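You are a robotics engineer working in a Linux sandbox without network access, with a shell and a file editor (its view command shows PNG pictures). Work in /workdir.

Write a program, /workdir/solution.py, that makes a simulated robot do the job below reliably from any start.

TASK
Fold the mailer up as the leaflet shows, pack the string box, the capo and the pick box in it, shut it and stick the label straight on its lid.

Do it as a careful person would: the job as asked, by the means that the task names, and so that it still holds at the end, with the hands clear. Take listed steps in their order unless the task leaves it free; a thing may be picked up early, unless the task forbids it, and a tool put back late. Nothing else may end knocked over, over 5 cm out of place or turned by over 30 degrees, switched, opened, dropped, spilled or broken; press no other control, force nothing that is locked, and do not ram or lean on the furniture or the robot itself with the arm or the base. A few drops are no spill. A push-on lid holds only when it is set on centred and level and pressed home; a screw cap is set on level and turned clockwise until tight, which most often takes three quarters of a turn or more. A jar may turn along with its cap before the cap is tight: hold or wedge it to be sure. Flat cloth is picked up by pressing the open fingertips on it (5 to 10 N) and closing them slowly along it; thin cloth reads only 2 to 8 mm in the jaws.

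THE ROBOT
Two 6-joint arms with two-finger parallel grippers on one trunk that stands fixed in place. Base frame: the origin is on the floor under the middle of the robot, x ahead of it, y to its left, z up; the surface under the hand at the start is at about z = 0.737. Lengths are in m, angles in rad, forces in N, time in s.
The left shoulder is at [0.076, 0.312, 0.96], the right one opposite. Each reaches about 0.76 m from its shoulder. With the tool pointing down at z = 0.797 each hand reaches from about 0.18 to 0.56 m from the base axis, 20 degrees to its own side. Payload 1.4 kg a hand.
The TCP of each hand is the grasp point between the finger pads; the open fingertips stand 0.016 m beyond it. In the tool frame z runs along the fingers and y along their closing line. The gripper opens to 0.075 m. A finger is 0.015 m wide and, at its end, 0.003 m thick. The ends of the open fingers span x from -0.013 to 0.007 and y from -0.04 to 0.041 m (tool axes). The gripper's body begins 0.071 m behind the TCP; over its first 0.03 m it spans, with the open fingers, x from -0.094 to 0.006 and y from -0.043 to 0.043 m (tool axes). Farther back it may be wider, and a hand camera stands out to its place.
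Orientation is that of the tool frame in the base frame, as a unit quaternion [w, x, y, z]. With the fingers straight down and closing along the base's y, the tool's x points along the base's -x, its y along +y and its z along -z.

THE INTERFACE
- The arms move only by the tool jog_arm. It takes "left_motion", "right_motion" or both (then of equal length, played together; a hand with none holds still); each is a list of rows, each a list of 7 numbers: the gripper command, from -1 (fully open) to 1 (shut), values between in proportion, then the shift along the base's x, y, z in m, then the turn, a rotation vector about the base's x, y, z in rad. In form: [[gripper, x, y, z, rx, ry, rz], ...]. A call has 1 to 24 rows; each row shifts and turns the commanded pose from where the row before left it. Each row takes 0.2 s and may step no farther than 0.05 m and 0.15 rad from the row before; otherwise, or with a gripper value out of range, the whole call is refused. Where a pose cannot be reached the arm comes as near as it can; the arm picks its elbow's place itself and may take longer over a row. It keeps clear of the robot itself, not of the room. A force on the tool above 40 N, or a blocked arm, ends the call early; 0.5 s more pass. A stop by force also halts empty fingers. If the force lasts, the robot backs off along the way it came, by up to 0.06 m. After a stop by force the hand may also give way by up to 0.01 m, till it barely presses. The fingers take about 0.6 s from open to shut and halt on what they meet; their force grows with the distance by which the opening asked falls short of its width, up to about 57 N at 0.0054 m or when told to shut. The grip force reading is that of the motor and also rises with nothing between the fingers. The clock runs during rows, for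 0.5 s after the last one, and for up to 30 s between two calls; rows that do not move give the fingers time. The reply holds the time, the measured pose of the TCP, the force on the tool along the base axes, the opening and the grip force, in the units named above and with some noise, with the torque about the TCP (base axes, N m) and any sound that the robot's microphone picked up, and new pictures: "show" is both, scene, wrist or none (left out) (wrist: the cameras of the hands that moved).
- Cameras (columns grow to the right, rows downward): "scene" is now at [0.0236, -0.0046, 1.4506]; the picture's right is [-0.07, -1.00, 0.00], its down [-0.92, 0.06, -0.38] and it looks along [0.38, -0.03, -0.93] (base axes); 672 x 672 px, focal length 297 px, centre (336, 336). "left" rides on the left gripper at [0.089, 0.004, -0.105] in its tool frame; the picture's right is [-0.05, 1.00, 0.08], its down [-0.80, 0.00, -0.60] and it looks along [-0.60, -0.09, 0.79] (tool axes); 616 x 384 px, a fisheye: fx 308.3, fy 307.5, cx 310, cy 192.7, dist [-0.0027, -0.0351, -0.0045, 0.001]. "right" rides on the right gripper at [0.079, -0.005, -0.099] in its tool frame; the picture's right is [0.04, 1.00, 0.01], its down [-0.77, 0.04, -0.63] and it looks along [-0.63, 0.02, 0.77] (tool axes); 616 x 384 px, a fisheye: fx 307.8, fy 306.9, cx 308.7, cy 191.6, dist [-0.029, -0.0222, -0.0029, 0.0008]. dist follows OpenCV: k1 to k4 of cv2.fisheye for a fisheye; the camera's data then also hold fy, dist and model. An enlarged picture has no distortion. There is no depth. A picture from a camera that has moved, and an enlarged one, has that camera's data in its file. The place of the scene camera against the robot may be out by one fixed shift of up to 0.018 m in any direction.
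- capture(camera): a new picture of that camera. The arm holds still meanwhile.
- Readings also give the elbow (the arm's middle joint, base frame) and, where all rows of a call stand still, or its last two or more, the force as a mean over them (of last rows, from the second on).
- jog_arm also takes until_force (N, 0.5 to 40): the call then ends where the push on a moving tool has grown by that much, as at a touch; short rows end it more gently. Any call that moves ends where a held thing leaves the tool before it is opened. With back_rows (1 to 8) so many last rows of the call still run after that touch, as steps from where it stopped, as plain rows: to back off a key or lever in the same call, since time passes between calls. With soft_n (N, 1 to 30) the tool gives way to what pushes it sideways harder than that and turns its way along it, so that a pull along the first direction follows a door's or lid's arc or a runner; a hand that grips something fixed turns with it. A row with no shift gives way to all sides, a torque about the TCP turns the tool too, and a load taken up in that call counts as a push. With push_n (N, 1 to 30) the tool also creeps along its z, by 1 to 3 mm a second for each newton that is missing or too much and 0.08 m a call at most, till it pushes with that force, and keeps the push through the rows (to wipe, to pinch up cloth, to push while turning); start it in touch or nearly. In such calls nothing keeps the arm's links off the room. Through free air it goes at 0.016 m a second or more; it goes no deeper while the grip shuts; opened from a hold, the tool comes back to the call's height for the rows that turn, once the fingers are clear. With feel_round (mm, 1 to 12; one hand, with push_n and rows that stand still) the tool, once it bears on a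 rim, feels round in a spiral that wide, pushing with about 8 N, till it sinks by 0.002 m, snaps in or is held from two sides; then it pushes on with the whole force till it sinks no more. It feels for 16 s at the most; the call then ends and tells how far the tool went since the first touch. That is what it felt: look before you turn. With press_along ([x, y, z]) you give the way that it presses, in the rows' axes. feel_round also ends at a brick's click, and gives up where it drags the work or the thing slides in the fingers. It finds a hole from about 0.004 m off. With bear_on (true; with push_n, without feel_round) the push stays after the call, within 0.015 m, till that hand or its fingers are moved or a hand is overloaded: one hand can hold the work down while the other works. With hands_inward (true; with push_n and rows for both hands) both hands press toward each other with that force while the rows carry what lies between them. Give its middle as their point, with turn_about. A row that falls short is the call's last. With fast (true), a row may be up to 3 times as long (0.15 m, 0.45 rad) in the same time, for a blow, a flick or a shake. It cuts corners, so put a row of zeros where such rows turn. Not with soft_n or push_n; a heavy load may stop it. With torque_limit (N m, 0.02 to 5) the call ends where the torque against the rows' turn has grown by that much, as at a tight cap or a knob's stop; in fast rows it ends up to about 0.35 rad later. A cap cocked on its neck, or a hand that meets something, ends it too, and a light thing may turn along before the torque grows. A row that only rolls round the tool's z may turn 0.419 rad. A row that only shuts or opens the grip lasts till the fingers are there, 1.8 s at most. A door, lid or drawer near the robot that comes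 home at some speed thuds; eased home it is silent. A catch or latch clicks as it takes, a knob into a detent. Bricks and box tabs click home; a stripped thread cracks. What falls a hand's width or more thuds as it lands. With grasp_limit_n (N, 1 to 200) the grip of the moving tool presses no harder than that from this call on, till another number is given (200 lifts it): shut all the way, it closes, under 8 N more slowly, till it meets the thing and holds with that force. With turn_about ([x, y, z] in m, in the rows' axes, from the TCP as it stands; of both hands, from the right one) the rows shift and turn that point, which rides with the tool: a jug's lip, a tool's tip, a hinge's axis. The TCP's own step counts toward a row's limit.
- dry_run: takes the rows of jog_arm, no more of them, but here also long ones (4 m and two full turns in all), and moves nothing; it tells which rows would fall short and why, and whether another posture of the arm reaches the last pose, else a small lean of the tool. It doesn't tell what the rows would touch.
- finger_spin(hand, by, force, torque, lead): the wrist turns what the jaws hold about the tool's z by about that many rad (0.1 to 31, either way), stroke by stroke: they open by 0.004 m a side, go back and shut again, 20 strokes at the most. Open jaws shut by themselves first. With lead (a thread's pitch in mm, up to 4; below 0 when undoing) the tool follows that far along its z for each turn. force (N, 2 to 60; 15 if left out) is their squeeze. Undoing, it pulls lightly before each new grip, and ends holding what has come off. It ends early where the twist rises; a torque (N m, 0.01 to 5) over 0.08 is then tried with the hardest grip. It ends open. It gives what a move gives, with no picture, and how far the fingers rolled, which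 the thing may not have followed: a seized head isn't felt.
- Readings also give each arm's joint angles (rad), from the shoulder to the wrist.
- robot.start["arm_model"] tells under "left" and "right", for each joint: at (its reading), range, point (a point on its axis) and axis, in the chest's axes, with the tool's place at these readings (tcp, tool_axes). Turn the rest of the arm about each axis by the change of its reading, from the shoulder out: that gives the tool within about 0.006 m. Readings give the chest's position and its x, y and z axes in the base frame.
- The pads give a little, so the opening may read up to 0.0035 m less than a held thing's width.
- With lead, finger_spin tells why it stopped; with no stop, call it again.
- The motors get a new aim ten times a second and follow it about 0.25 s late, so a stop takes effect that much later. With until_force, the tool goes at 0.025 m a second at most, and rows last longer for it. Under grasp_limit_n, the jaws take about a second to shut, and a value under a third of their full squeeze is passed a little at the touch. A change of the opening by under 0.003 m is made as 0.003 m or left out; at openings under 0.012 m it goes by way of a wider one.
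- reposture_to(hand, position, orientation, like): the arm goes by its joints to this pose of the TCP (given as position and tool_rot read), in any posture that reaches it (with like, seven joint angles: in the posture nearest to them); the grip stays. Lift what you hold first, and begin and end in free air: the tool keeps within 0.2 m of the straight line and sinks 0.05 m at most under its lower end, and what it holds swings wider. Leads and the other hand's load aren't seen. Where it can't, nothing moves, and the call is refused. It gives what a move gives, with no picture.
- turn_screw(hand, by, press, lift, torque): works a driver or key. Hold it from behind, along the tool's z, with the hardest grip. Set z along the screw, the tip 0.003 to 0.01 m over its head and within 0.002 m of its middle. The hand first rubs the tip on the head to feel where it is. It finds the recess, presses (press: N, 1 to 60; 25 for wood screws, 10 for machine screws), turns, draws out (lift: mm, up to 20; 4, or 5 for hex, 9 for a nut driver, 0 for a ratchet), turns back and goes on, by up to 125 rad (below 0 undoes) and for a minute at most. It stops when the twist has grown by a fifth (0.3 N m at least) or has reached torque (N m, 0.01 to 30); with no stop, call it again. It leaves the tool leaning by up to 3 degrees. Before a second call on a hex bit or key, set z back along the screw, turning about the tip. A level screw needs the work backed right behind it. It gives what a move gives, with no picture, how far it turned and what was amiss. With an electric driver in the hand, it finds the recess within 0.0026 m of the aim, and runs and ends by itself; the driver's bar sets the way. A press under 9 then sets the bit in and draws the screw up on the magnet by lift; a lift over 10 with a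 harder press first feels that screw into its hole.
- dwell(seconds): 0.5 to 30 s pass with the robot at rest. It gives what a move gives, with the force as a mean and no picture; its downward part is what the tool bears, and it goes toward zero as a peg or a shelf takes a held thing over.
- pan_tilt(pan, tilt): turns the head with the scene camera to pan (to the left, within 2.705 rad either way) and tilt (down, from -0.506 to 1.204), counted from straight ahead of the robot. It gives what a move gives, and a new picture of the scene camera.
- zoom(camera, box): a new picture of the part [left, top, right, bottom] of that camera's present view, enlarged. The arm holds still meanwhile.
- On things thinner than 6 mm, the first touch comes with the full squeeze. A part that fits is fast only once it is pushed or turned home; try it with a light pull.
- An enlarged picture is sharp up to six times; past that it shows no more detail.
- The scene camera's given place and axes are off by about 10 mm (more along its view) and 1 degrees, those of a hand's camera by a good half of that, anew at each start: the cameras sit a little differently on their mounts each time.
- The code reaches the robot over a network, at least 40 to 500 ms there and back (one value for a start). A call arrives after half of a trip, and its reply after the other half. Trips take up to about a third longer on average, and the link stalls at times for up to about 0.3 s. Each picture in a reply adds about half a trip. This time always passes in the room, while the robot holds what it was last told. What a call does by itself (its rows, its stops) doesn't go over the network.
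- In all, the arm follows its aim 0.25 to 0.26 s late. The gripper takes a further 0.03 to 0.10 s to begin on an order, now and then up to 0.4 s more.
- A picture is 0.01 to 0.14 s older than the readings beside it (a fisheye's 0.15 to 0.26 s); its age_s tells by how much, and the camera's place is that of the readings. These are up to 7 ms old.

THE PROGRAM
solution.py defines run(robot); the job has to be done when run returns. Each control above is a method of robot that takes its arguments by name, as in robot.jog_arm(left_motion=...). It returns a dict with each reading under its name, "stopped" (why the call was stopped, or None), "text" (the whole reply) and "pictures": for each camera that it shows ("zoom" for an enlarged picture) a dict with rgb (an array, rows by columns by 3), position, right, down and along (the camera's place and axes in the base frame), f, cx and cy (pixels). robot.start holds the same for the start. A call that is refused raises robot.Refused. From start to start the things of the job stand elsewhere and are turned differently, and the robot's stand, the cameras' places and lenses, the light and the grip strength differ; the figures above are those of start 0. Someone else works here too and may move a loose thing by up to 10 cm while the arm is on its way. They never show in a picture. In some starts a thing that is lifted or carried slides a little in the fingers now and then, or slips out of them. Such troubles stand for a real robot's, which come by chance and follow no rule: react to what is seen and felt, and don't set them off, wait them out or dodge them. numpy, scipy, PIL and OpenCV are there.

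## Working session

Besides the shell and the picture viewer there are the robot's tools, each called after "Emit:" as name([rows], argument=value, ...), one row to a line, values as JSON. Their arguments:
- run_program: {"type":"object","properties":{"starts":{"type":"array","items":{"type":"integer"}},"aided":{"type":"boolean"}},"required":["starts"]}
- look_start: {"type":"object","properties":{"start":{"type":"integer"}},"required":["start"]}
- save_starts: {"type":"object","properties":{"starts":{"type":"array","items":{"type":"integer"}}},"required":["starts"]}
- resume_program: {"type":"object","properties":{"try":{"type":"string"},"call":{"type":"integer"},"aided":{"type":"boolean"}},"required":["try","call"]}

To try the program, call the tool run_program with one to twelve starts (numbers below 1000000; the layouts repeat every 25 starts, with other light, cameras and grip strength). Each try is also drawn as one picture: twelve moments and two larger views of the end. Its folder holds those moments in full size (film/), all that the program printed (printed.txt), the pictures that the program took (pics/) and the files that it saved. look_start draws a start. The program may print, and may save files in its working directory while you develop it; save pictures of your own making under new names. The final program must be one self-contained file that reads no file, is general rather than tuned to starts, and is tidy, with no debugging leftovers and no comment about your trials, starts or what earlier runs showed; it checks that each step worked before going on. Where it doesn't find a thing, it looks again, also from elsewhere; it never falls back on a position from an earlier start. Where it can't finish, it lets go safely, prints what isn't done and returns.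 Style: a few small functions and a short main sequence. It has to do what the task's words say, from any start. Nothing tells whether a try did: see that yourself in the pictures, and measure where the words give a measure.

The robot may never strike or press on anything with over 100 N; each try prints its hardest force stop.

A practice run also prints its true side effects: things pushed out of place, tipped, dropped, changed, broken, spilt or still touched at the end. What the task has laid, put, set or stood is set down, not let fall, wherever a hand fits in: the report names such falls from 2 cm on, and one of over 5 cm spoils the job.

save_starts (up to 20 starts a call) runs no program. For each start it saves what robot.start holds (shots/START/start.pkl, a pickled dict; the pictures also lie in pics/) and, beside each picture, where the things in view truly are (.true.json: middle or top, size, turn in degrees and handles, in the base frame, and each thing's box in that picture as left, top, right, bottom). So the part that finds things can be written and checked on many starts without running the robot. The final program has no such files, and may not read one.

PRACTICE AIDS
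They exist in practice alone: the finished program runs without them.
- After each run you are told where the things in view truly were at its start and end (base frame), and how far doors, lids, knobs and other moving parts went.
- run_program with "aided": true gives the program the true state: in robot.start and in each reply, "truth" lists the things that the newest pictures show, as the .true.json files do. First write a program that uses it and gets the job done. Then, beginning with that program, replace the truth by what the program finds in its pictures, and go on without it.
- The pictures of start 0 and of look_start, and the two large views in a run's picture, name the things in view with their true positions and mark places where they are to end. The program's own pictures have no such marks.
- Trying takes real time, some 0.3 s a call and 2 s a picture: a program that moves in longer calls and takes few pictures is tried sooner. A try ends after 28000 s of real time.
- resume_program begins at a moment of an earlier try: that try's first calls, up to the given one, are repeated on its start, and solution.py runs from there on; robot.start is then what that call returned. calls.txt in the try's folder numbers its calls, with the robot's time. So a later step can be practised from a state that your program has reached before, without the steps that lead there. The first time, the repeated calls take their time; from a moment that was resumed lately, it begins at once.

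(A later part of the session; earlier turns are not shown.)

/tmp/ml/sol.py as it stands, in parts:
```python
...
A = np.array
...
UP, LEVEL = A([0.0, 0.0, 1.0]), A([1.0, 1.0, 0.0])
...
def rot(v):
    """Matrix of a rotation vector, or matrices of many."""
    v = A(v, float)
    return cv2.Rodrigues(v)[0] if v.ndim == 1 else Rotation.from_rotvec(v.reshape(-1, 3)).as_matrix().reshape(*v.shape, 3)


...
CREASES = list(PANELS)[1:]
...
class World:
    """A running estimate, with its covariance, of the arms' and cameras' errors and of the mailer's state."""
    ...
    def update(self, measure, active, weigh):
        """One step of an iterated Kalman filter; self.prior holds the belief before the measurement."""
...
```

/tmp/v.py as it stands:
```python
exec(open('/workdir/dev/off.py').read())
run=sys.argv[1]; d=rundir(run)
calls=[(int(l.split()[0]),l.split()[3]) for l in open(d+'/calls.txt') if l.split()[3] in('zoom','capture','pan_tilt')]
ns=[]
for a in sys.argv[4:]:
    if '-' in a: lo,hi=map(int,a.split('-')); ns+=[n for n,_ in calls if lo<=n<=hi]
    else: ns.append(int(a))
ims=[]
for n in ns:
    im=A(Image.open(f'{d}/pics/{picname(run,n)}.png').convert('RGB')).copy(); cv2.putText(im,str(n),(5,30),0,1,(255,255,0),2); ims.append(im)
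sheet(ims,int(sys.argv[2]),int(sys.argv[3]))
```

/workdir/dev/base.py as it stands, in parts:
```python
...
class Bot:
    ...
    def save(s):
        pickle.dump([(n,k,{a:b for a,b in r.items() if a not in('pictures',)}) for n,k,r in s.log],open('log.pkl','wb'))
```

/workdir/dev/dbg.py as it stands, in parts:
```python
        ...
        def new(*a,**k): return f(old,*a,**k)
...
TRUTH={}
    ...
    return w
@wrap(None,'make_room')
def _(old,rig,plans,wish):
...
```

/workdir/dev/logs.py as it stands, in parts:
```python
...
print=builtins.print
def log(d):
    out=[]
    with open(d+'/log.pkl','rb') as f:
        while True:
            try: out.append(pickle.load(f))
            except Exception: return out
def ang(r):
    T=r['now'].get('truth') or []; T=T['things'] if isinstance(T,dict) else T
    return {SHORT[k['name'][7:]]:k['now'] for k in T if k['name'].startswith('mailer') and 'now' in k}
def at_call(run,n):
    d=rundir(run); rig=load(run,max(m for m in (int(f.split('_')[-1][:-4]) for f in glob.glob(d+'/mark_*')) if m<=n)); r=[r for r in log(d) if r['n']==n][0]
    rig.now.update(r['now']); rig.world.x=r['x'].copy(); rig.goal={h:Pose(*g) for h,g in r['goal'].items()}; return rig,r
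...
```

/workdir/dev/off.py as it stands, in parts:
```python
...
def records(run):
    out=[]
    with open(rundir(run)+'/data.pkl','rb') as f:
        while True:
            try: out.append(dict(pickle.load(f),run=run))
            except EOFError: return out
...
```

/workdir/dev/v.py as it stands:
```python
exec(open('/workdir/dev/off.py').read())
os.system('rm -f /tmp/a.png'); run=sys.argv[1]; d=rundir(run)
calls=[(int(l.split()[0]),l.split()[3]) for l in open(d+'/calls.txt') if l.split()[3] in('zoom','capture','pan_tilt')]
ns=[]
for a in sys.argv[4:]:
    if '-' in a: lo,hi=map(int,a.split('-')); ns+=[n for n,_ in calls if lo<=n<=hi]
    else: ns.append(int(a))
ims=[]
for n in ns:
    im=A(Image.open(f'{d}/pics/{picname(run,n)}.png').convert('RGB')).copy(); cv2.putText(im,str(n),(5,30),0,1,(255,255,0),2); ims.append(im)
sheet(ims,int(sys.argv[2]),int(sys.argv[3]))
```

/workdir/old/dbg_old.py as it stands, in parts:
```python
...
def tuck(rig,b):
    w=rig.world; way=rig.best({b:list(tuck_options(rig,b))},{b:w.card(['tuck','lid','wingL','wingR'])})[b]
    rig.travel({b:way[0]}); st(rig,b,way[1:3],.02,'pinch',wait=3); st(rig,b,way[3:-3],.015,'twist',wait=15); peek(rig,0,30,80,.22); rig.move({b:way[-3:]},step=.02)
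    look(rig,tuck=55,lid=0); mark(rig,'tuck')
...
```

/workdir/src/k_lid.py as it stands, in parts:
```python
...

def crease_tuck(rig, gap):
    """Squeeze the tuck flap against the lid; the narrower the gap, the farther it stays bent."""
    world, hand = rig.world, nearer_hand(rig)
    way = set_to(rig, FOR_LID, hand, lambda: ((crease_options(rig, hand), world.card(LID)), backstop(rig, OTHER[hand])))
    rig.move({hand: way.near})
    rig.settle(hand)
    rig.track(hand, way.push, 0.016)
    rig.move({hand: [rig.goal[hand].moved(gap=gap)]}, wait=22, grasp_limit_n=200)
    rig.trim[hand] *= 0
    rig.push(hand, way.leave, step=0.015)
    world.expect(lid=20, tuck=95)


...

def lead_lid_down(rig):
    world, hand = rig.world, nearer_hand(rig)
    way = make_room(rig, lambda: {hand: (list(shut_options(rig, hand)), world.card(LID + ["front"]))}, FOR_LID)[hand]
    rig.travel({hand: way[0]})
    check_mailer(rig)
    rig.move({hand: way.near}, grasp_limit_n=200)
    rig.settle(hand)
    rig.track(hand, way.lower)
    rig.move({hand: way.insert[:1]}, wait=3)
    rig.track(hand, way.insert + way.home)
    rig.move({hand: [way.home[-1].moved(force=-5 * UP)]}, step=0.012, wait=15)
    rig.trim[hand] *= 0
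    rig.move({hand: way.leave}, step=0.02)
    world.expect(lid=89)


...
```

```bash
cd /workdir && grep -n "data.pkl" -B6 -A6 dev/dbg.py | cut -c1-330; cat > dev/bel.py <<'E'
"""bel.py RUN: beliefs after each look that differ from the truth"""
exec(open('/workdir/dev/logs.py').read())
for d in sorted(glob.glob(f'/workdir/runs/{sys.argv[1]}_start*')):
    L=log(d); T={}; out=[]; last=''; looks=0
    for r,nx in zip(L,L[1:]):
        T.update(ang(r))
        if r['control']=='zoom' and any(b.startswith('look') for b in r['by']) and not any(b.startswith('look') for b in nx['by']):
            looks+=1
            b=dict(zip(CREASES,np.degrees(nx['x'][World.FOLDS])))
            s=' '.join(f'{k}={T[k]:.0f}~{b[k]:.0f}' for k in T if abs(T[k]-b[k])>(25 if k[:3] in('top','inn') else 14))
            if s!=last and s: out.append(f"{r['n']}: {s}")
            last=s
    print(d.split('/')[-1],looks,' | '.join(out))
E
python3 dev/bel.py 120
```

```text
132-    try: old(rig,*a)
133-    finally:
134-        n=LOOKING.pop(); tell(rig,'look')
135-        if not MOCK(rig): record(rig,'zoom',x0,[{k:list(v) for k,v in c.items()} for c in a],n)
136-LOOKING=[]; CHEAT=False
137-def record(rig,name,x0,searches,n=None):
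138:    with open('data.pkl','ab') as f: pickle.dump(dict(n=n or rig.n,name=name,x=x0[0],P=x0[1],searches=searches,stage=rig.stage,now={k:v for k,v in rig.now.items() if k not in('pictures','truth','text')},angles=angles(),box=TRUTH.get('mailer'),after=rig.world.x.copy(),locked=dict(rig.world.locked)),f)
139-FMAX={h:0 for h in HANDS}
140-@wrap(Rig,'move')
141-def _(old,self,ways,*a,**k):
142-    old(self,ways,*a,**k)
143-    for h in HANDS: FMAX[h]=max(FMAX[h],np.linalg.norm(self.now[h+'_wrist_force']))
144-    if k.get('wait',0)>=10 and not MOCK(self) and TRUTH: tell(self,' peak',False)
120_start54 40 282: back=150~90 | 295: back=150~87
120_start60 23 251: back=148~89 | 264: back=148~87 | 385: lid=1~-33 | 413: innerR=53~-5 topR=4~66 lid=1~-37 | 476: innerR=69~95 topR=34~8 lid=1~-37 | 506: fearR=92~75 lid=1~-37 | 565: fearR=89~74 innerR=69~95 lid=1~-35 | 629: fearR=89~74 innerR=69~96 topR=34~8 lid=1~-36 | 694: fearR=89~74 innerR=69~96 topR=34~6 lid=1~-36 | 760: fearR=89~74 innerR=69~95 lid=1~-36 | 825: fearR=89~74 innerR=69~96 topR=34~8 lid=1~-37
120_start61 36 245: back=147~87 bearL=-27~-3 | 258: back=147~86 | 670: wingL=86~63 | 712: wingL=86~64 | 725: wingL=86~63
120_start66 35 253: back=132~76 | 301: bearL=-26~-3 back=147~88 | 314: back=147~84 | 330: back=147~83
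120_start67 60 403: back=149~90 bearL=-32~-9 | 703: lid=-0~-35 | 975: lid=35~90 tuck=61~90 | 983: lid=36~90 tuck=61~90 | 992: lid=36~90 tuck=60~90 | 1050: lid=66~90 tuck=60~90 | 1056: lid=56~90 tuck=49~90 | 1105: lid=69~90 tuck=55~90
120_start69 23 263: back=148~89 | 279: back=148~86 | 429: innerR=41~-0 topR=20~64 | 492: fearR=89~111 innerR=69~1 outerR=88~52 topR=34~90 bearR=89~111 | 551: fearR=89~112 innerR=70~0 outerR=88~51 topR=34~90 bearR=89~111 | 610: fearR=89~112 innerR=70~1 outerR=88~52 topR=34~90 bearR=89~111 | 669: fearR=89~114 innerR=70~0 outerR=88~52 topR=34~92 bearR=90~112 | 729: fearR=89~114 innerR=71~-0 outerR=88~52 topR=34~92 bearR=90~112 | 787: innerR=31~-0 outerR=87~51 topR=0~28 | 813: innerR=49~0 topR=-1~41
120_start71 37 255: bearL=-32~-6 back=149~90 | 269: back=149~88 | 511: lid=0~-33 | 538: lid=0~-44 | 567: lid=0~-43 | 645: topR=50~7 innerR=55~94 lid=0~-42 bearR=87~104 | 681: lid=0~-41 | 702: lid=-2~-41 | 773: lid=12~-14 | 786: lid=12~-13 | 806: lid=83~-13 tuck=75~-0
120_start72 33 108: lid=-0~16 | 338: back=153~93 | 351: back=153~90
120_start73 38 344: bearL=-22~-3 back=146~87 | 357: back=146~84 | 455: outerL=67~26 | 795: tuck=82~98
120_start8 41 357: back=149~89 bearL=-34~-8 lid=2~-38 | 363: back=149~89 lid=2~-41 | 369: back=149~89 lid=2~-33 | 383: back=149~85
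```

```bash
cd /workdir && cat > /tmp/q10.py <<'E'
exec(open('/workdir/dev/logs.py').read())
for d in sorted(glob.glob('/workdir/runs/11[6-9]_start*')+glob.glob('/workdir/runs/120_start*')):
    run=d.split('/')[-1]
    try: R=records(run)
    except Exception as e: continue
    out=[]; last=''
    for r in R:
        if r['searches'] is None or 'lid' in r['stage'] or 'label' in r['stage']: continue
        s=' '.join(f'{k}={a:.0f}' for k,a in r['angles'].items() if k in('lid','tuck','wingL','wingR') and abs(a)>4)
        if s and s!=last: out.append(f"{r['n']} {r['stage'][:18]}: {s}")
        last=s
    if out: print(run,' | '.join(out)[:400])
E
python3 /tmp/q10.py; cat dev/varshow.py; cat src/h_*.py | sed -n 95,201p
```

```text
120_start71 806 packing the string: wingR=-8
import sys,pickle,numpy as np
for name in sys.argv[1:]:
    o=sorted(sum((pickle.load(open(f'/tmp/var_{name}_{p}.pkl','rb')) for p in(0,1)),[]),key=lambda r:r[:2]); bad=[]
    for run,n,sh,e,a,s in o:
        t=[f"{'*'*(k in s)}{k}={x:.0f}~{y:.0f}" for k,(x,y) in a.items() if abs(x-y)>(12 if k[:3] in('top','inn','win','bea','fea') else 6)]
        if sh<.55 or np.abs(e[:2]).max()>4 or abs(e[2])>1.6 or t: bad.append(f"{run[:3]}/{run[9:]}:{n} {sh:.2f} {e.round().astype(int) if np.abs(e).max()>3 else ''}{' '.join(t[:3])}")
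    print(name,len(o),'bad',len(bad),'mean share %.3f'%np.mean([r[2] for r in o]),'p5 %.2f'%np.percentile([r[2] for r in o],5),'mean err %.2f'%np.mean([min(abs(x-y),15) for r in o for x,y in r[4].values()])); print(' | '.join(bad))
    if way.prise:
        prise(rig, LEFT, way.prise)
    rig.push(LEFT, way.off, step=0.015)
    pinch(rig, LEFT, way.pinch, 0.01)
    rig.move({LEFT: way.lift}, step=0.008, turn=0.08, wait=14)
    rig.move({LEFT: [way.lift[-1].moved(gap=0.04)]}, wait=1)
    rig.move({LEFT: way.leave}, step=0.025)
    rig.move({LEFT: way.flatten}, step=0.012, wait=5)
    rig.move({LEFT: way.flatten[::-1]}, step=0.015)
    world.expect(**{wall: 18, ear: 9})


def front_options(rig):
    """Ways to push the front wall up and over with one open finger."""
    angles = np.linspace(rig.world.angle("front"), 156, 11)
    for u, lean, camera, first in product((26, 45), (-30, -15, 0, 15, 30), (1, -1), (62, 72)):
        wall = crease(rig, "front", -u)
        push = [wall.pushing(55, a, wall.tool(np.interp(a, (20, 110), (first, 90)), lean, camera), 0.035, 12, 4.5 * (a > angles[0])) for a in angles]
        near = [push[0].moved(rig.way(0, -1) * 0.012 + UP * h) for h in (0.045, 0)]
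        yield (lean / 25) ** 2 + (first - 62 + u - 26) / 10, Way(near=near, push=push)


def fold_front(rig):
    world = rig.world
    spots = [(abs(u - 10) / 30 + abs(v - 10) / 20, u, v) for u in (-10, 15, 40) for v in (10, 25)]
    way = set_to(rig, FOR_WALLS, LEFT, lambda: ((front_options(rig), world.card(["front", "fearL", "fearR"])),
                                                (pin_options(rig, spots, 18), world.card(front=145))))
    rig.move({LEFT: way.near}, step=0.015)
    rig.track(LEFT, way.push)
    bear_down(rig, LEFT)
    upright = min(way.push, key=lambda pose: abs(rig.local(pose.p)[1] + 48))
    back = [pose.eased() for pose in way.push[::-1] if rig.local(pose.p)[1] >= rig.local(upright.p)[1]]
    rig.push(LEFT, back + [upright.eased(UP * 0.04)], step=0.015)
    world.expect(front=85)


def lid_raise_options(rig):
    """Ways to take the lid, and the back wall with it, up by a finger behind its wing."""
    start, table = rig.world.angle("back"), rig.at(0, 0, 3)[2]
    for near, far, tilt, first in product((-0.6, -0.35, -0.1), (-0.1, 0.1), (60, 70), (54, 64)):
        push = []
        for angle in (start - 3, *np.linspace(start + 10, 106, 6)):
            toward, lean, u, radius, force = (np.interp(angle, (start, 45, 70, 100), values) for values in (
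                (near, near / 2, far, far), (first, 80, 75, tilt), (113, 110, 103, 96), (130, 130, 125, 120), (0, 2, 2, 2)))
            pose = sweeping(crease(rig, "back", -u), radius, angle, tilted(rig, (-1, toward), lean, (0, -1)), 133 - u, rig.way(-1, 0), force)
            push.append(pose.moved(UP * max(0, table - pose.p[2])))
        yield (64 - first) / 5 - 2 * near - 4 * far, Way(
            near=[push[0].moved(rig.way(-1, 0, 0.8) * 0.06), push[0].moved(rig.way(-1, 0, 0.2) * 0.03), push[0]], push=push[1:],
            leave=[push[-2].eased(), push[-4].eased(), push[-4].eased(rig.way(-1, 0) * 0.055)])


def raise_lid(rig):
    world = rig.world
    spots = [((u / 35) ** 2 + abs(v - 10) / 20, u, v) for u in (20, 55, 85, 130) for v in (10, -15)]
    way = set_to(rig, FOR_WALLS, LEFT, lambda: ((lid_raise_options(rig), world.card(["back", "lid", "tuck", "wingL", "bearL"])),
                                                (pin_options(rig, spots, 20), world.card(back=106))))
    rig.move({LEFT: way.near}, step=0.015)
    rig.move({LEFT: way.push}, step=0.015, wait=18)
    rig.move({LEFT: way.leave}, step=0.025)
    world.expect(back=55)


def lid_over_options(rig):
    """Ways to lay the standing lid over the floor, by a finger that slides from behind its tuck flap down to the wall, and to let it up again."""
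    start, out, leans = rig.world.angle("back"), rig.way(-1, 0), side_leans(rig, LEFT, range(10, 81, 10), range(-45, 46, 15))
    stages = [(start - 5, 190, 56), ((start + 80) / 2, 190, 56), (90, 185, 56), (103, 170, 56), (113, 145, 56), (121, 115, 54), (127, 85, 50),
              (132, 60, 45), (141, 58, 45), (150, 58, 45), (160, 58, 45), (125, 62, 50), (112, 105, 56), (98, 150, 56), (78, 185, 56)]
    poses = [[sweeping(wall, radius, angle, R, 27, out, 1.5 * angle / radius * (k > 0)) for R in leans]
             for k, (angle, radius, u) in enumerate(stages) for wall in [crease(rig, "back", -u)]]
    costs = A([rig.rate(LEFT, [(0, [pose]) for pose in stage], rig.world.card(stages=1, back=angle, lid=3))[0] for stage, (angle, _, _) in zip(poses, stages)])
    for chain in best_chains(leans, costs):
        way = [stage[k] for stage, k in zip(poses, chain)]
        yield costs[range(len(chain)), chain].mean(), Way(
            near=[way[0].moved(out * 0.05), way[0]], push=way[1:3], press=way[3:11],
            leave=[pose.eased() for pose in way[9:7:-1] + way[11:]] + [way[-1].eased(out * 0.05)])


def lay_lid_over(rig):
    world = rig.world
    spots = [(abs(u - 186) / 15 + abs(v) / 20, u, v) for u in (175, 186, 200) for v in (0, -25)]
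    way = set_to(rig, FOR_WALLS, LEFT, lambda: ((lid_over_options(rig), world.card(["back", "lid", "tuck", "wingL", "wingR", "bearL", "bearR"])),
                                                (pin_options(rig, spots, 24), world.card(back=156))))
    rig.move({LEFT: way.near}, step=0.015)
    rig.move({LEFT: way.push}, step=0.02)
    rig.track(LEFT, way.press)
    bear_down(rig, LEFT)
    rig.push(LEFT, way.leave, step=0.02)
    world.expect(back=88)


def raise_wall(rig, wall, least):
    """Card springs back, so a wall is folded nearly flat over the floor to stay upright."""
    def step(_):
        if rig.world.angle(wall) < 10:
            tip_wall(rig, wall)
        elif wall == "front":
            fold_front(rig)
        elif rig.world.angle(wall) < 40:
            raise_lid(rig)
        else:
            lay_lid_over(rig)

    def stands(tries):
        look(rig, {wall: np.arange(0, 106, 1.5)}, {wall[0] + "earL": range(0, 50, 4)})
        return rig.world.angle(wall) > least - 1.5 * tries
    if rig.world.angle(wall) < least:
        persist(rig, f"raising the {wall} wall", step, stands, 8)
```

```bash
cd /workdir && sed -n '/^92[0-9] - /,/^986/p' runs/120_start67/trace.txt | cut -c1-170 | head -70; python3 - <<'E'
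from PIL import Image
import glob
fs=sorted(glob.glob('/workdir/runs/120_start67/ov_9[2-7]*_s.jpg')); print(fs)
fs=fs[-4:]
W=Image.new('RGB',(450*len(fs),450))
for i,f in enumerate(fs): W.paste(Image.open(f).resize((450,450)),(450*i,0))
W.save('/tmp/a.png')
E
```

```text
926 - shutting the lid 0 t=1995
926   here inf -> goal (0.37 0.02 -90) dislike 1
926   MOVE to (0.370 0.020 -90) crowd [0. 0. 0. 0. 0.]
926   best 24 l[-12 -61  87] t15@-0 c@-180
929   no room
929    why l 7 cost inf d2.9 slack 136@0/2 table 117@7/3 card 63@7/3 | [ 40   9 168] t37@-158 c@170
929    why l 6 cost inf d2.9 slack -171@5/5 table 112@7/4 card 58@7/16 | [ 40   9 168] t37@-158 c@-10
929    why r 19 cost 10.4 d2.6 slack 391@0/2 table 1@2/3 card 6@3/13 | [48 74 -2] t52@1 c@-89
929    why r 20 cost 11.0 d3.2 slack 465@0/2 table 1@2/3 card 6@3/13 | [48 74 -2] t52@1 c@-89
929 shutting the lid: it is not seen where it was
931    done F3/1 (0.411 0.006 -86) err [1 2 0] front=89
934   look (0.411 0.005 -86) err [1 1 0] 
934 - shutting the lid 0 t=2017
934   here inf -> goal (0.37 0.02 -90) dislike 1
934   MOVE to (0.370 0.020 -90) crowd [0. 0. 0. 0. 0.]
934   best 24 l[-12 -61  87] t15@-0 c@-180
943    done F4/1 (0.370 0.020 -90) err [0 0 0] 
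948   look (0.371 0.021 -90) err [1 1 0] 
948   plan 6 3s l[ 40  89 261] t35@-166 c@174 | r[118 109  19] t44@9 c@-86
956    see left 0.47 n 30 [0. 0. 0.] err [1 1 0]
969    peak (0.375 0.023 -90) err [-8 -2  2] TILT 5 lid=63 tuck=106 wingR=88
970    done F8/12 (0.375 0.023 -90) err [-7 -2  2] lid=35 tuck=61 wingR=85
974   look (0.377 0.025 -94) err [0 0 0] 
975   look (0.378 0.025 -94) err [1 0 0] 
977 - sticking the label on 0 t=2094
977   best 4 r[355  34 107] t41@-82 c@8
977   here 30 -> goal (0.45 -0.00 -90) dislike 2
977   MOVE to (0.450 0.000 -90) crowd [0. 0. 0. 0. 0.]
977   best 8 l[-58 -31  76] t0@-180 c@-86 | r[53 16 76] t15@-26 c@-116
979   no room
979    why r 2 cost 4.0 d4.0 slack 687@0/3 table 69@9/2 robot 19@9/25 card 64@8/16 | [ 17 -21  89] t34@-90 c@-0
979    why r 1 cost 16.6 d2.0 slack 838@9/4 table 68@9/2 robot -3@9/25 card 62@8/16 | [ 17 -23  85] t42@-90 c@-0
979    why l 0 cost 0.0 d0.0 slack 489@0/3 table 66@1/3 card 10@1/2 | [17 25 54] t0@-180 c@154
979    why l 5 cost 0.0 d0.0 slack 468@0/3 table 66@1/3 card 10@1/3 | [17 25 54] t0@-180 c@-56
979 sticking the label on: it is not seen where it was
981    done F3/4 (0.378 0.025 -94) err [12 42  3] back=91 wingL=85
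983   look (0.367 -0.016 -97) err [1 1 0] 
986 - sticking the label on 0 t=2118
['/workdir/runs/120_start67/ov_926_s.jpg', '/workdir/runs/120_start67/ov_934_s.jpg', '/workdir/runs/120_start67/ov_948_s.jpg', '/workdir/runs/120_start67/ov_974_s.jpg', '/workdir/runs/120_start67/ov_975_s.jpg']
```

View /tmp/a.png

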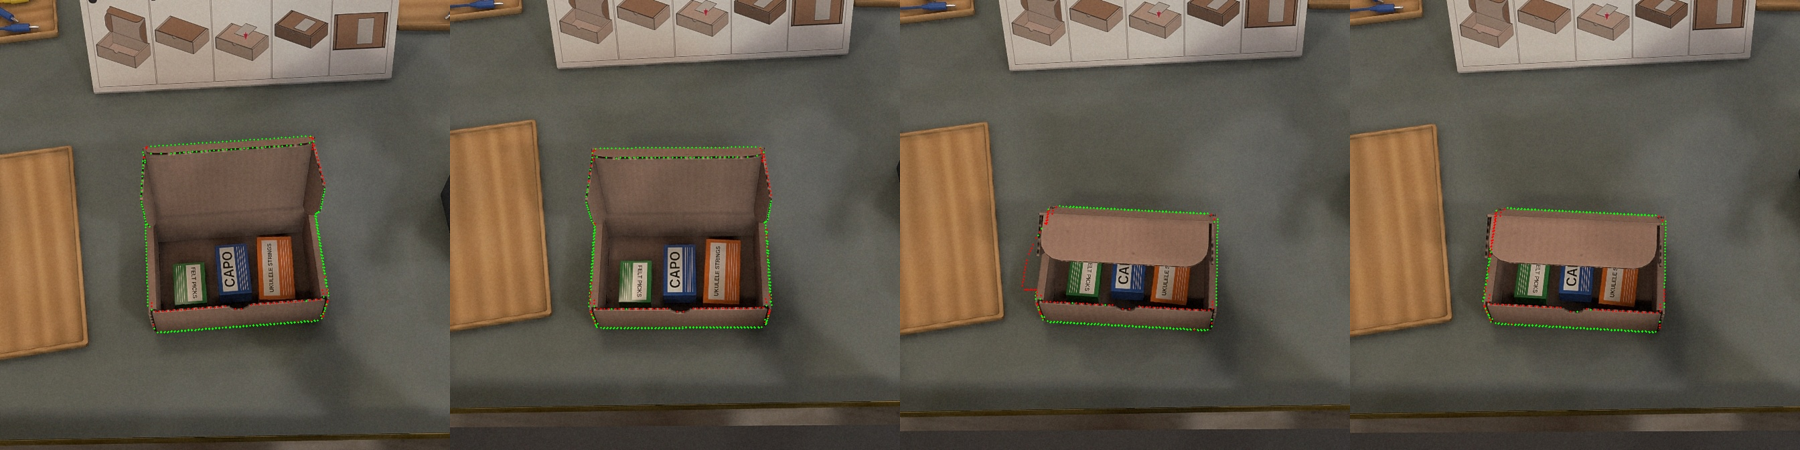

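```bash
cd /workdir && cat > dev/lids.py <<'E'
"""lids.py RUN...: course of crease_tuck and lead_lid_down: lid/tuck(box dv, tilt)"""
exec(open('/workdir/dev/logs.py').read())
for d in sorted(sum((glob.glob(f'/workdir/runs/{a}_*') for a in sys.argv[1:]),[])):
    if not os.path.exists(d+'/log.pkl'): continue
    T={}; cur=None; out=[]
    for r in log(d):
        T.update(ang(r)); by=[b.split(':')[0] for b in r['by']]
        st=[k for k in('crease_tuck','lead_lid_down') if k in by and 'make_room' not in by and 'set_to' not in by and 'settle' not in by]
        if r['control']!='jog_arm': continue
        if 'settle' in by: continue
        if not st:
            if cur: out[-1]+=f" => {T['lid']:.0f}/{T['tuck']:.0f}"
            cur=None; continue
        t=r['now'].get('truth') or []; t=t['things'] if isinstance(t,dict) else t; m=[k for k in t if k['name']=='mailer']
        if st[0]!=cur: cur=st[0]; out.append(f"{d[14:].replace('_start','/')} {r['n']} {cur[:4]}"); x=r['x'][World.BOX]
        dv=(A(m[0]['centre'])-x[:3])@rot(UP*x[5])*1000 if m else [0,0]
        out[-1]+=f" {T['lid']:.0f}/{T['tuck']:.0f}"+(f"({dv[1]:.0f})" if abs(dv[1])>3 else '')+(f"t{m[0]['tilt']:.0f}" if m and m[0]['tilt']>1 else '')
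    for o in out: print(o)
E
python3 dev/lids.py 116 117 118 119 120 | cut -c1-260
```

```text
118/13 587 crea 2/45 3/46 7/48 10/52 13/55 17/64 24/72 32/79 37/87(5) 44/97(5) 56/104(10) 50/137(11) 50/137(12) 50/137(12) 28/80(12) => 28/80
118/13 612 lead 27/80 29/81 35/94 44/98(12) 47/100(13) 53/104(13) 55/104(13) 55/102(13) 56/102(13) 56/101(12) 58/108(12) 56/107(14) 61/106(17) 66/105(18) 71/104(18) 70/102(18) 76/100(17) 83/96(17) 83/96(17) 84/95(17) 90/90(17) 91/89(16) 91/89(16) => 91/89
118/20 701 crea 1/47 3/48 6/52 9/60 12/70 16/80 24/86 31/96 38/101 46/110(3) 49/114(3) 42/147 44/147(4) 44/147(4) 23/87(3) => 23/87
118/20 723 lead 23/87 23/87 28/96 34/112 39/115 45/116 51/117 52/116 52/115 52/115 54/128 60/128 68/127 73/117 77/107 76/100 80/98 84/95(-3) 87/92(-3) 88/91(-3) 91/89(-4) 91/89(-4) => 91/89
118/3 700 crea 2/44 3/45 7/48 10/53 13/60 16/69 25/76 30/81 38/91 43/104 48/111(4) 42/148(4) 22/85 => 22/85
118/3 719 lead 22/85 22/85 25/102 31/110(3) 37/114(4) 42/115(4) 46/115(4) 50/115(3) 51/114(3) 52/113(3) 54/130 61/130 71/128 74/112 77/104 76/100 82/96 86/93 88/91 91/89 91/89 => 91/89
120/54 725 crea 1/45 3/47 7/50 10/56 13/62 17/72 26/79 31/90 40/93(6) 46/98(6) 50/106(6) 46/142(6) 25/82(6) => 25/82
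120/54 746 lead 24/82 25/83 30/90(4) 35/100(7) 40/106(7) 46/106(7) 50/107(7) 54/106(6) 55/105(6) 57/121(5) 54/120(6) 60/120(8) 66/117(11) 71/116(11) 73/102(10) 77/100(9) 77/100(10) 81/98(6) 84/95(6) 88/92(6) 91/89(6) 91/89(6) => 91/89
120/61 649 crea 1/46 3/47 7/50 11/54 13/62 19/71 28/78 36/80(6) 43/81(6) 52/87(12) 58/89(18) 59/63(23) 68/74(23)t5 68/74(23)t5 40/52(23) => 39/52
120/61 705 crea 39/52 => 39/52
120/61 736 crea 39/52(3) => 39/52
120/61 752 crea 39/52(3) => 39/52
120/66 677 crea 2/45 3/48 7/50 9/56 13/57 16/66 24/76 31/82 40/90(3) 47/96(5) 56/99(11) 50/131(11) 56/130(12)t2 56/130(12)t2 31/76(12) => 31/76
120/66 701 lead 30/76 31/76 37/88(9) 47/90(15) 52/91(16) 56/92(17) 56/93(17) 57/93(17) 57/92(17) 57/92(17) 60/90(18) 68/88(20) 73/88(20) 75/80(20) 76/76(20) 76/76(20) 77/76(21) 82/73(13) 85/62(13) 86/57(13) 86/55(13) 86/52(13) 86/51(13) 86/50(13) 86/50(13) 87/
120/66 744 crea 56/61 60/72 59/75(5) 56/87(5) 54/94(5)t2 54/98(5)t5 48/134(5) 54/134(7)t3 54/133(7)t3 55/79(7) => 55/79
120/66 774 crea 55/79 57/81 57/90(6) 54/93(6) 54/99(6)t5 53/102(6)t5 37/172(5)t3 41/101(5) => 41/101
120/66 787 lead 41/100 41/100 42/100 54/104 59/106 57/116 64/116(7) 70/116(8) 74/114(8) 75/101(8) 75/101(8) 75/101(8) 79/100(4) 84/99(4) 87/99(4) 91/96(3) 91/96(3) => 91/96
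120/67 957 crea -0/48 2/48 5/53 8/61 13/61 16/66 23/73 29/82 40/82(4) 49/87(5) 60/90(11) 63/106(12)t5 35/61(11) => 35/61
120/73 775 crea -0/47 2/50 6/50 10/54 13/63 17/69 24/76 30/85 38/87(5) 46/97(5) 52/106(5) 47/142(7) 25/82(5) => 25/82
120/73 796 lead 25/82 25/82 30/98 38/104(9) 44/106(10) 49/108(10) 53/108(10) 54/108(10) 54/107(9) 54/106(8) 56/118(7) 63/118(7) 61/116(8) 66/115(11) 71/114(11) 73/102(10) 77/100(10) 78/100(8) 79/99(7) 83/96(6) 89/91(6) 91/89(5) 91/89(5) => 91/89
120/8 743 crea 1/45 3/46 6/54 9/58 13/65 17/74 24/80 30/90 39/93(3) 45/104(3) 50/111(4) 44/145(4) 44/145(6) 44/145(6) 24/86(3) => 24/86
120/8 764 lead 24/86 24/86 28/95 35/108 40/111(4) 46/113(4) 52/114(4) 52/113(4) 52/112(3) 52/112(3) 53/111(3) 54/128 61/128 69/127 73/112 76/101 76/100(3) 81/97(-4) 86/93(-4) 88/92(-4) 91/89(-5) 91/89(-5) => 91/89
```

```bash
cd /workdir && cat src/l_*.py; sed -n '/^77[0-9] - /,$p' runs/120_start54/trace.txt | cut -c1-190 | head -40; grep -n -A16 "^def pinch" src/h_*.py
```

```text
# ---------------------------------------------------------------- the label

LABEL_U, LID_TOP = 17, 57       # where the leaflet has the label, and the shut lid's height (mm)


def peel_options(label):
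    """Ways to take the label by the edge that stands up from the feeder."""
    edge = Hinge(label.middle - 0.025 * label.axes[:, 0], label.axes[:, 1], -label.axes[:, 0])
    for angle, lean in product((35, 42, 49, 56, 62), (0, -8, 8)):
        grip = Pose(edge.at(5, 35), edge.tool(angle, lean, -1))
        ready = grip.moved(gap=0.062 * np.sin(rad(angle)))
        yield (angle - 35) / 4 + abs(lean) / 2, Way(near=[ready.back(0.04), ready.back(0.003)], take=[grip.moved(gap=0.02), grip],
                                                   peel=[grip.moved(UP * 0.1)])


def lay_options(rig, grip, label):
    """Ways to lay the held label on the lid, far end first, and to draw the fingers off its near end."""
    square = rig.world.box()[0] @ rot(UP * np.pi / 2) @ label.axes.T @ grip.R
    for tilt in (50, 42, 34):
        R = rot(rig.way(1, 0) * (rad(tilt) - np.arctan2(square[:, 2] @ rig.way(0, 1), -square[2, 2]))) @ square
        lay = [Pose(rig.at(LABEL_U, 46 - r * np.cos(a), LID_TOP + r * np.sin(a)), R) for a, r in np.linspace((rad(92 - tilt), 77), (rad(4), 73), 6)]
        free = lay[-1].moved(R[:, 1] * np.sign(R[2, 1]) * 0.006, gap=0.012)
        yield (50 - tilt) / 4, Way(near=[lay[0].moved(UP * h) for h in (0.07, 0.015)], lay=lay, open=[free],
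                                   leave=[free.moved(rig.way(0, -1) * 0.044), free.moved(rig.way(0, -1) * 0.044 + UP * 0.03)])


def peel_label(rig, way):
    label = rig.obstacles["label"]
    rig.travel({RIGHT: way[0]})
    seen = find_label(rig.view(RIGHT), label.middle * LEVEL + rig.at(0, 0) * UP, 0.1)
    make_sure(rig, is_near(seen, label), label.middle)
    rig.move({RIGHT: way.near}, step=0.012)
    rig.settle(RIGHT)
    rig.move({RIGHT: way.take}, wait=4, grasp_limit_n=200)
    rig.move({RIGHT: way.peel}, step=0.006)
    if rig.gap(RIGHT) < 0.0001:
        raise Trouble("it is not in the fingers")


def stick_label(rig):
    world, things = rig.world, rig.obstacles
    label, feeder = things.pop("label"), things.pop("feeder")
    try:
        peel = rig.best({RIGHT: (list(peel_options(label)), world.card())})[RIGHT]
    finally:
        things.update(label=label, feeder=feeder)

    def plans():
        return {RIGHT: (list(lay_options(rig, peel.take[-1], label)), world.card(LID + ["front"])),
                LEFT: (pin_options(rig, [(0, LABEL_U, 25)], 6, LID_TOP), world.card())}
    make_room(rig, plans, FOR_LID)
    peel_label(rig, peel)
    world.find(rig.close_view(rig.at(0, 0), 0.25))
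    ways = rig.best(plans())
    rig.travel({RIGHT: ways[RIGHT][0]}, 0.07)
    rig.move({RIGHT: ways[RIGHT].near}, step=0.012)
    rig.settle(RIGHT)
    rig.move({RIGHT: ways[RIGHT].lay}, step=0.005)
    rig.travel({LEFT: ways[LEFT][0]})
    take_hold(rig, {LEFT: ways[LEFT]})
    rig.move({RIGHT: ways[RIGHT].open}, wait=3)
    rig.move({RIGHT: ways[RIGHT].leave}, step=0.005)


def press_label(rig):
    """Press the label down all over, from the end that stuck first."""
    hand = nearer_hand(rig)
    options = [((tilt / 25) ** 2, Way(presses=[press[k] for v, u in product((38, 19, 0, -19, -38), (-17, 17))
                                               for press in [pressing(rig.at(LABEL_U + u, v, LID_TOP), R, 5)] for k in (0, 1, 2, 1, 0)]))
               for tilt, R in LEANS[::3]]
    way = rig.best({hand: (options, rig.world.card())})[hand]
    rig.travel({hand: way[0]})
    rig.move({hand: way}, step=0.007)
    rig.park()


def label_lid(rig):
    def is_on(_):
        look(rig)
        if find_label(rig.close_view(rig.at(0, 0), 0.16), rig.at(0, 0, LID_TOP) - UP * LABEL_HEIGHT, 0.13):
            return True
        note_label(rig, locate(rig, "label", rig.obstacles["label"].middle))
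    is_on(0)
    persist(rig, "sticking the label on", lambda _: stick_label(rig), is_on)
    press_label(rig)
779 - sticking the label on 0 t=1486
779   best 10 r[ 336 -116  113] t28@-105 c@-15
779   plan 5 0s r[ 17  -3 186] t42@-90 c@-0 | l[17 25 75] t55@-179 c@-108
785 sticking the label on: it is not in the fingers
787    done F1/1 (0.403 -0.131 -91) err [-1  0  0] 
789   look (0.403 -0.131 -91) err [-1  0  0] 
791 - sticking the label on 1 t=1509
791   best 3 r[348 -77 104] t48@-104 c@-14
791   plan 5 0s r[ 17  -3 186] t42@-90 c@-0 | l[17 25 75] t55@-179 c@-107
795   ! stopped in row 5 (right hand): the force on the tool passed its limit at 40 N (the reading []
795 sticking the label on: an arm was stopped on its way
797    done F2/1 (0.403 -0.131 -91) err [-1  0  0] 
801   look (0.403 -0.131 -91) err [-1  0  0] 
803 - sticking the label on 2 t=1528
803   best 3 r[348 -78 104] t48@-104 c@-14
803   plan 5 0s r[ 17  -3 186] t42@-90 c@-0 | l[17 25 75] t55@-179 c@-108
807   ! stopped in row 5 (right hand): the force on the tool passed its limit at 40 N (the reading []
807 sticking the label on: an arm was stopped on its way
809    done F1/2 (0.403 -0.131 -91) err [-1  0  0] 
813   look (0.403 -0.131 -91) err [-1  0  0] 
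815 - sticking the label on 3 t=1548
815   best 3 r[348 -77 104] t48@-104 c@-14
815   plan 5 0s r[ 17  -3 186] t42@-90 c@-0 | l[17 25 75] t55@-179 c@-107
819   ! stopped in row 4 (right hand): the force on the tool passed its limit at 40 N (the reading []
819 sticking the label on: an arm was stopped on its way
821    done F1/2 (0.403 -0.131 -91) err [-1  0  0] 
825   look (0.403 -0.131 -91) err [-1  0  0] 
827 ERROR FAILED sticking the label on: Trouble('sticking the label on does not work') [('label_lid', 2187), ('persist', 1493)]
827 END FAILED sticking the label on: Trouble('sticking the label on does not work') t=1567 real 2462 cpu 226 MB 259
36:def pinch(rig, hand, way, step=0.012):
37-    rig.move({hand: way}, step=step, wait=4, grasp_limit_n=200)
38-    if rig.gap(hand) < 0.001:
39-        raise Trouble("the fingers close on nothing")
40-
41-
42-def bear_down(rig, hand):
43-    """Press on till a hand is as low as it is meant to be, and give the crease time to set."""
44-    for _ in range(4):
45-        rig.trim[hand] += 1.5 * np.clip(rig.miss(hand), -0.005, 0) * UP
46-        rig.move({hand: [rig.goal[hand]]})
47-    rig.call("dwell", seconds=3)
48-    rig.trim[hand] *= 0
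49-
50-
51-def sweeping(hinge, radius, angle, R, depth, out, force=0.0):
52-    """The pose in which shut fingers push a panel round its crease, reaching behind it by depth past the edge that faces out."""
```

```bash
cd /workdir && cat > /tmp/q11.py <<'E'
exec(open('/workdir/dev/logs.py').read())
for d in sorted(glob.glob('/workdir/runs/11[89]_start*')+glob.glob('/workdir/runs/120_start*')):
    lab=None
    for r in log(d):
        t=r['now'].get('truth') or []; t=t['things'] if isinstance(t,dict) else t
        by=[b.split(':')[0] for b in r['by']]
        if 'peel_label' in by and r['control']=='jog_arm' and 'travel' not in by and r['n']<796+1000*('54' not in d):
            if lab is None:
                rig,_=at_call(d.split('/')[-1],r['n']); lab=rig.obstacles['label']; print(d[14:],lab.middle.round(3).tolist(),round(np.degrees(np.arctan2(lab.axes[1,0],lab.axes[0,0]))),(lab.half*2000).round(), {k:v for k,v in TRUTH.items() if 'label' in k} if '54' in d else '')
            p,R=r['pose'][RIGHT]; z=R[:,2]@lab.axes
            if by[-1]!='settle': print('  ',r['n'],((p-lab.middle)@lab.axes*1000).round(),((r['goal'][RIGHT][0]-p)@lab.axes*1000).round(),'dip %.0f'%np.degrees(np.arcsin(-z[2])),'gap %.1f'%(r['now']['right_finger_gap']*1000),r['now']['right_wrist_force'])
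E
python3 /tmp/q11.py | cut -c1-700; python3 dev/v.py 120_start54 3 600 779 782 791 794
```

```text
118_start13 [0.572, -0.272, 0.824] 16 [91. 62.  0.] 
   649 [-33.  -0.   5.] [ 2.  0. -1.] dip 35 gap 35.8 [-1.6, -0.4, 0.8]
   653 [-23.  -1.  12.] [-6.  1. -9.] dip 33 gap 0.3 [-0.3, 0.4, 0.1]
   654 [-30.   1.  96.] [ 1. -1.  7.] dip 35 gap 0.3 [0.0, 0.0, 0.0]
118_start20 [0.498, -0.26, 0.817] -7 [91. 62.  0.] 
   755 [-34.  -0.   5.] [ 2.  0. -0.] dip 35 gap 36.0 [-1.5, -0.6, 0.1]
   758 [-27.   1.  10.] [-2. -1. -7.] dip 33 gap 0.2 [-2.4, 0.7, 3.2]
   759 [-29.  -1.  98.] [-0.  1.  5.] dip 35 gap 0.2 [0.2, 0.8, 0.2]
118_start3 [0.565, -0.141, 0.818] 9 [92. 62.  0.] 
   767 [-31.   2.   7.] [-0. -2. -2.] dip 35 gap 35.9 [-1.4, -0.8, 0.2]
   770 [-21.   2.  17.] [ -8.  -2. -14.] dip 33 gap 0.2 [0.1, 0.4, 0.8]
   771 [-30.  -0.  96.] [1. 0. 7.] dip 36 gap 0.2 [0.5, 0.1, -1.1]
120_start54 [0.328, -0.478, 0.819] -16 [91. 61.  0.] {'label': {'name': 'label', 'centre': [0.328, -0.478, 0.82], 'size': [0.06, 0.09, 0.0], 'yaw': -106.0, 'tilt': 1, 'foot_top_z': [0.819, 0.821], 'n': 779}, 'label feeder': {'name': 'label feeder', 'centre': [0.365, -0.489, 0.782], 'size': [0.12, 0.118, 0.075], 'yaw': -107.0, 'tilt': 0, 'foot_top_z': [0.745, 0.82], 'n': 779}}
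   783 [-30.   0.   6.] [-0. -0. -1.] dip 62 gap 55.0 [-0.4, 0.7, 0.1]
   784 [-32.  -0.   2.] [3. 0. 1.] dip 62 gap 0.0 [-0.1, 0.2, 0.2]
   785 [-30.  -0. 101.] [1. 0. 2.] dip 62 gap 0.0 [-0.3, 0.0, -0.9]
   795 [ 2. -2. 17.] [ 18.   1. -12.] dip 42 gap 41.0 [0.4, -0.2, 0.0]
120_start66 [0.556, -0.276, 0.824] 9 [91. 61.  0.] 
   823 [-32.  -1.   6.] [ 1.  1. -1.] dip 35 gap 35.9 [-0.6, -0.4, 0.5]
   825 [-20.  -1.  15.] [ -9.   1. -12.] dip 33 gap 0.2 [-0.3, -0.7, -0.1]
   826 [-29.   2.  97.] [-1. -2.  6.] dip 35 gap 0.2 [-1.0, 0.0, -1.2]
120_start67 [0.444, -0.327, 0.808] 4 [91. 62.  0.] 
   1072 [-34.  -1.   5.] [3. 1. 0.] dip 49 gap 46.5 [-0.1, -0.5, 1.4]
   1074 [-25.  -1.  15.] [ -4.   1. -12.] dip 47 gap 0.3 [-0.5, 1.6, 2.8]
   1087 [-25.  -1.   5.] [-0.  1. -0.] dip 49 gap 47.0 [-1.1, -0.4, -0.3]
   1088 [-20.  -2.  11.] [-3.  1. -8.] dip 47 gap 0.3 [-4.0, 0.5, 4.8]
   1089 [-25.  -1. 100.] [1. 0. 3.] dip 49 gap 0.3 [0.5, 0.8, -1.0]
120_start73 [0.389, -0.445, 0.812] -13 [91. 62.  0.] 
   848 [-33.   0.   6.] [ 2. -0. -1.] dip 49 gap 46.8 [-0.2, -0.1, 0.3]
   850 [-20.  -1.  13.] [ -9.   1. -10.] dip 47 gap 0.4 [-4.7, 3.9, 8.2]
   851 [-28.  -1.  99.] [-1.  1.  4.] dip 49 gap 0.4 [0.8, -0.4, -0.6]
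120_start8 [0.492, -0.295, 0.817] 4 [90. 62.  0.] 
   797 [-33.   0.   4.] [ 1. -0.  1.] dip 35 gap 36.0 [-0.5, -0.6, 0.5]
   798 [-25.  -0.  13.] [ -4.   0. -10.] dip 33 gap 0.3 [-3.0, 0.0, 4.1]
   799 [-30.   0. 101.] [ 0. -0.  2.] dip 35 gap 0.3 [-0.4, -0.4, -1.3]
```

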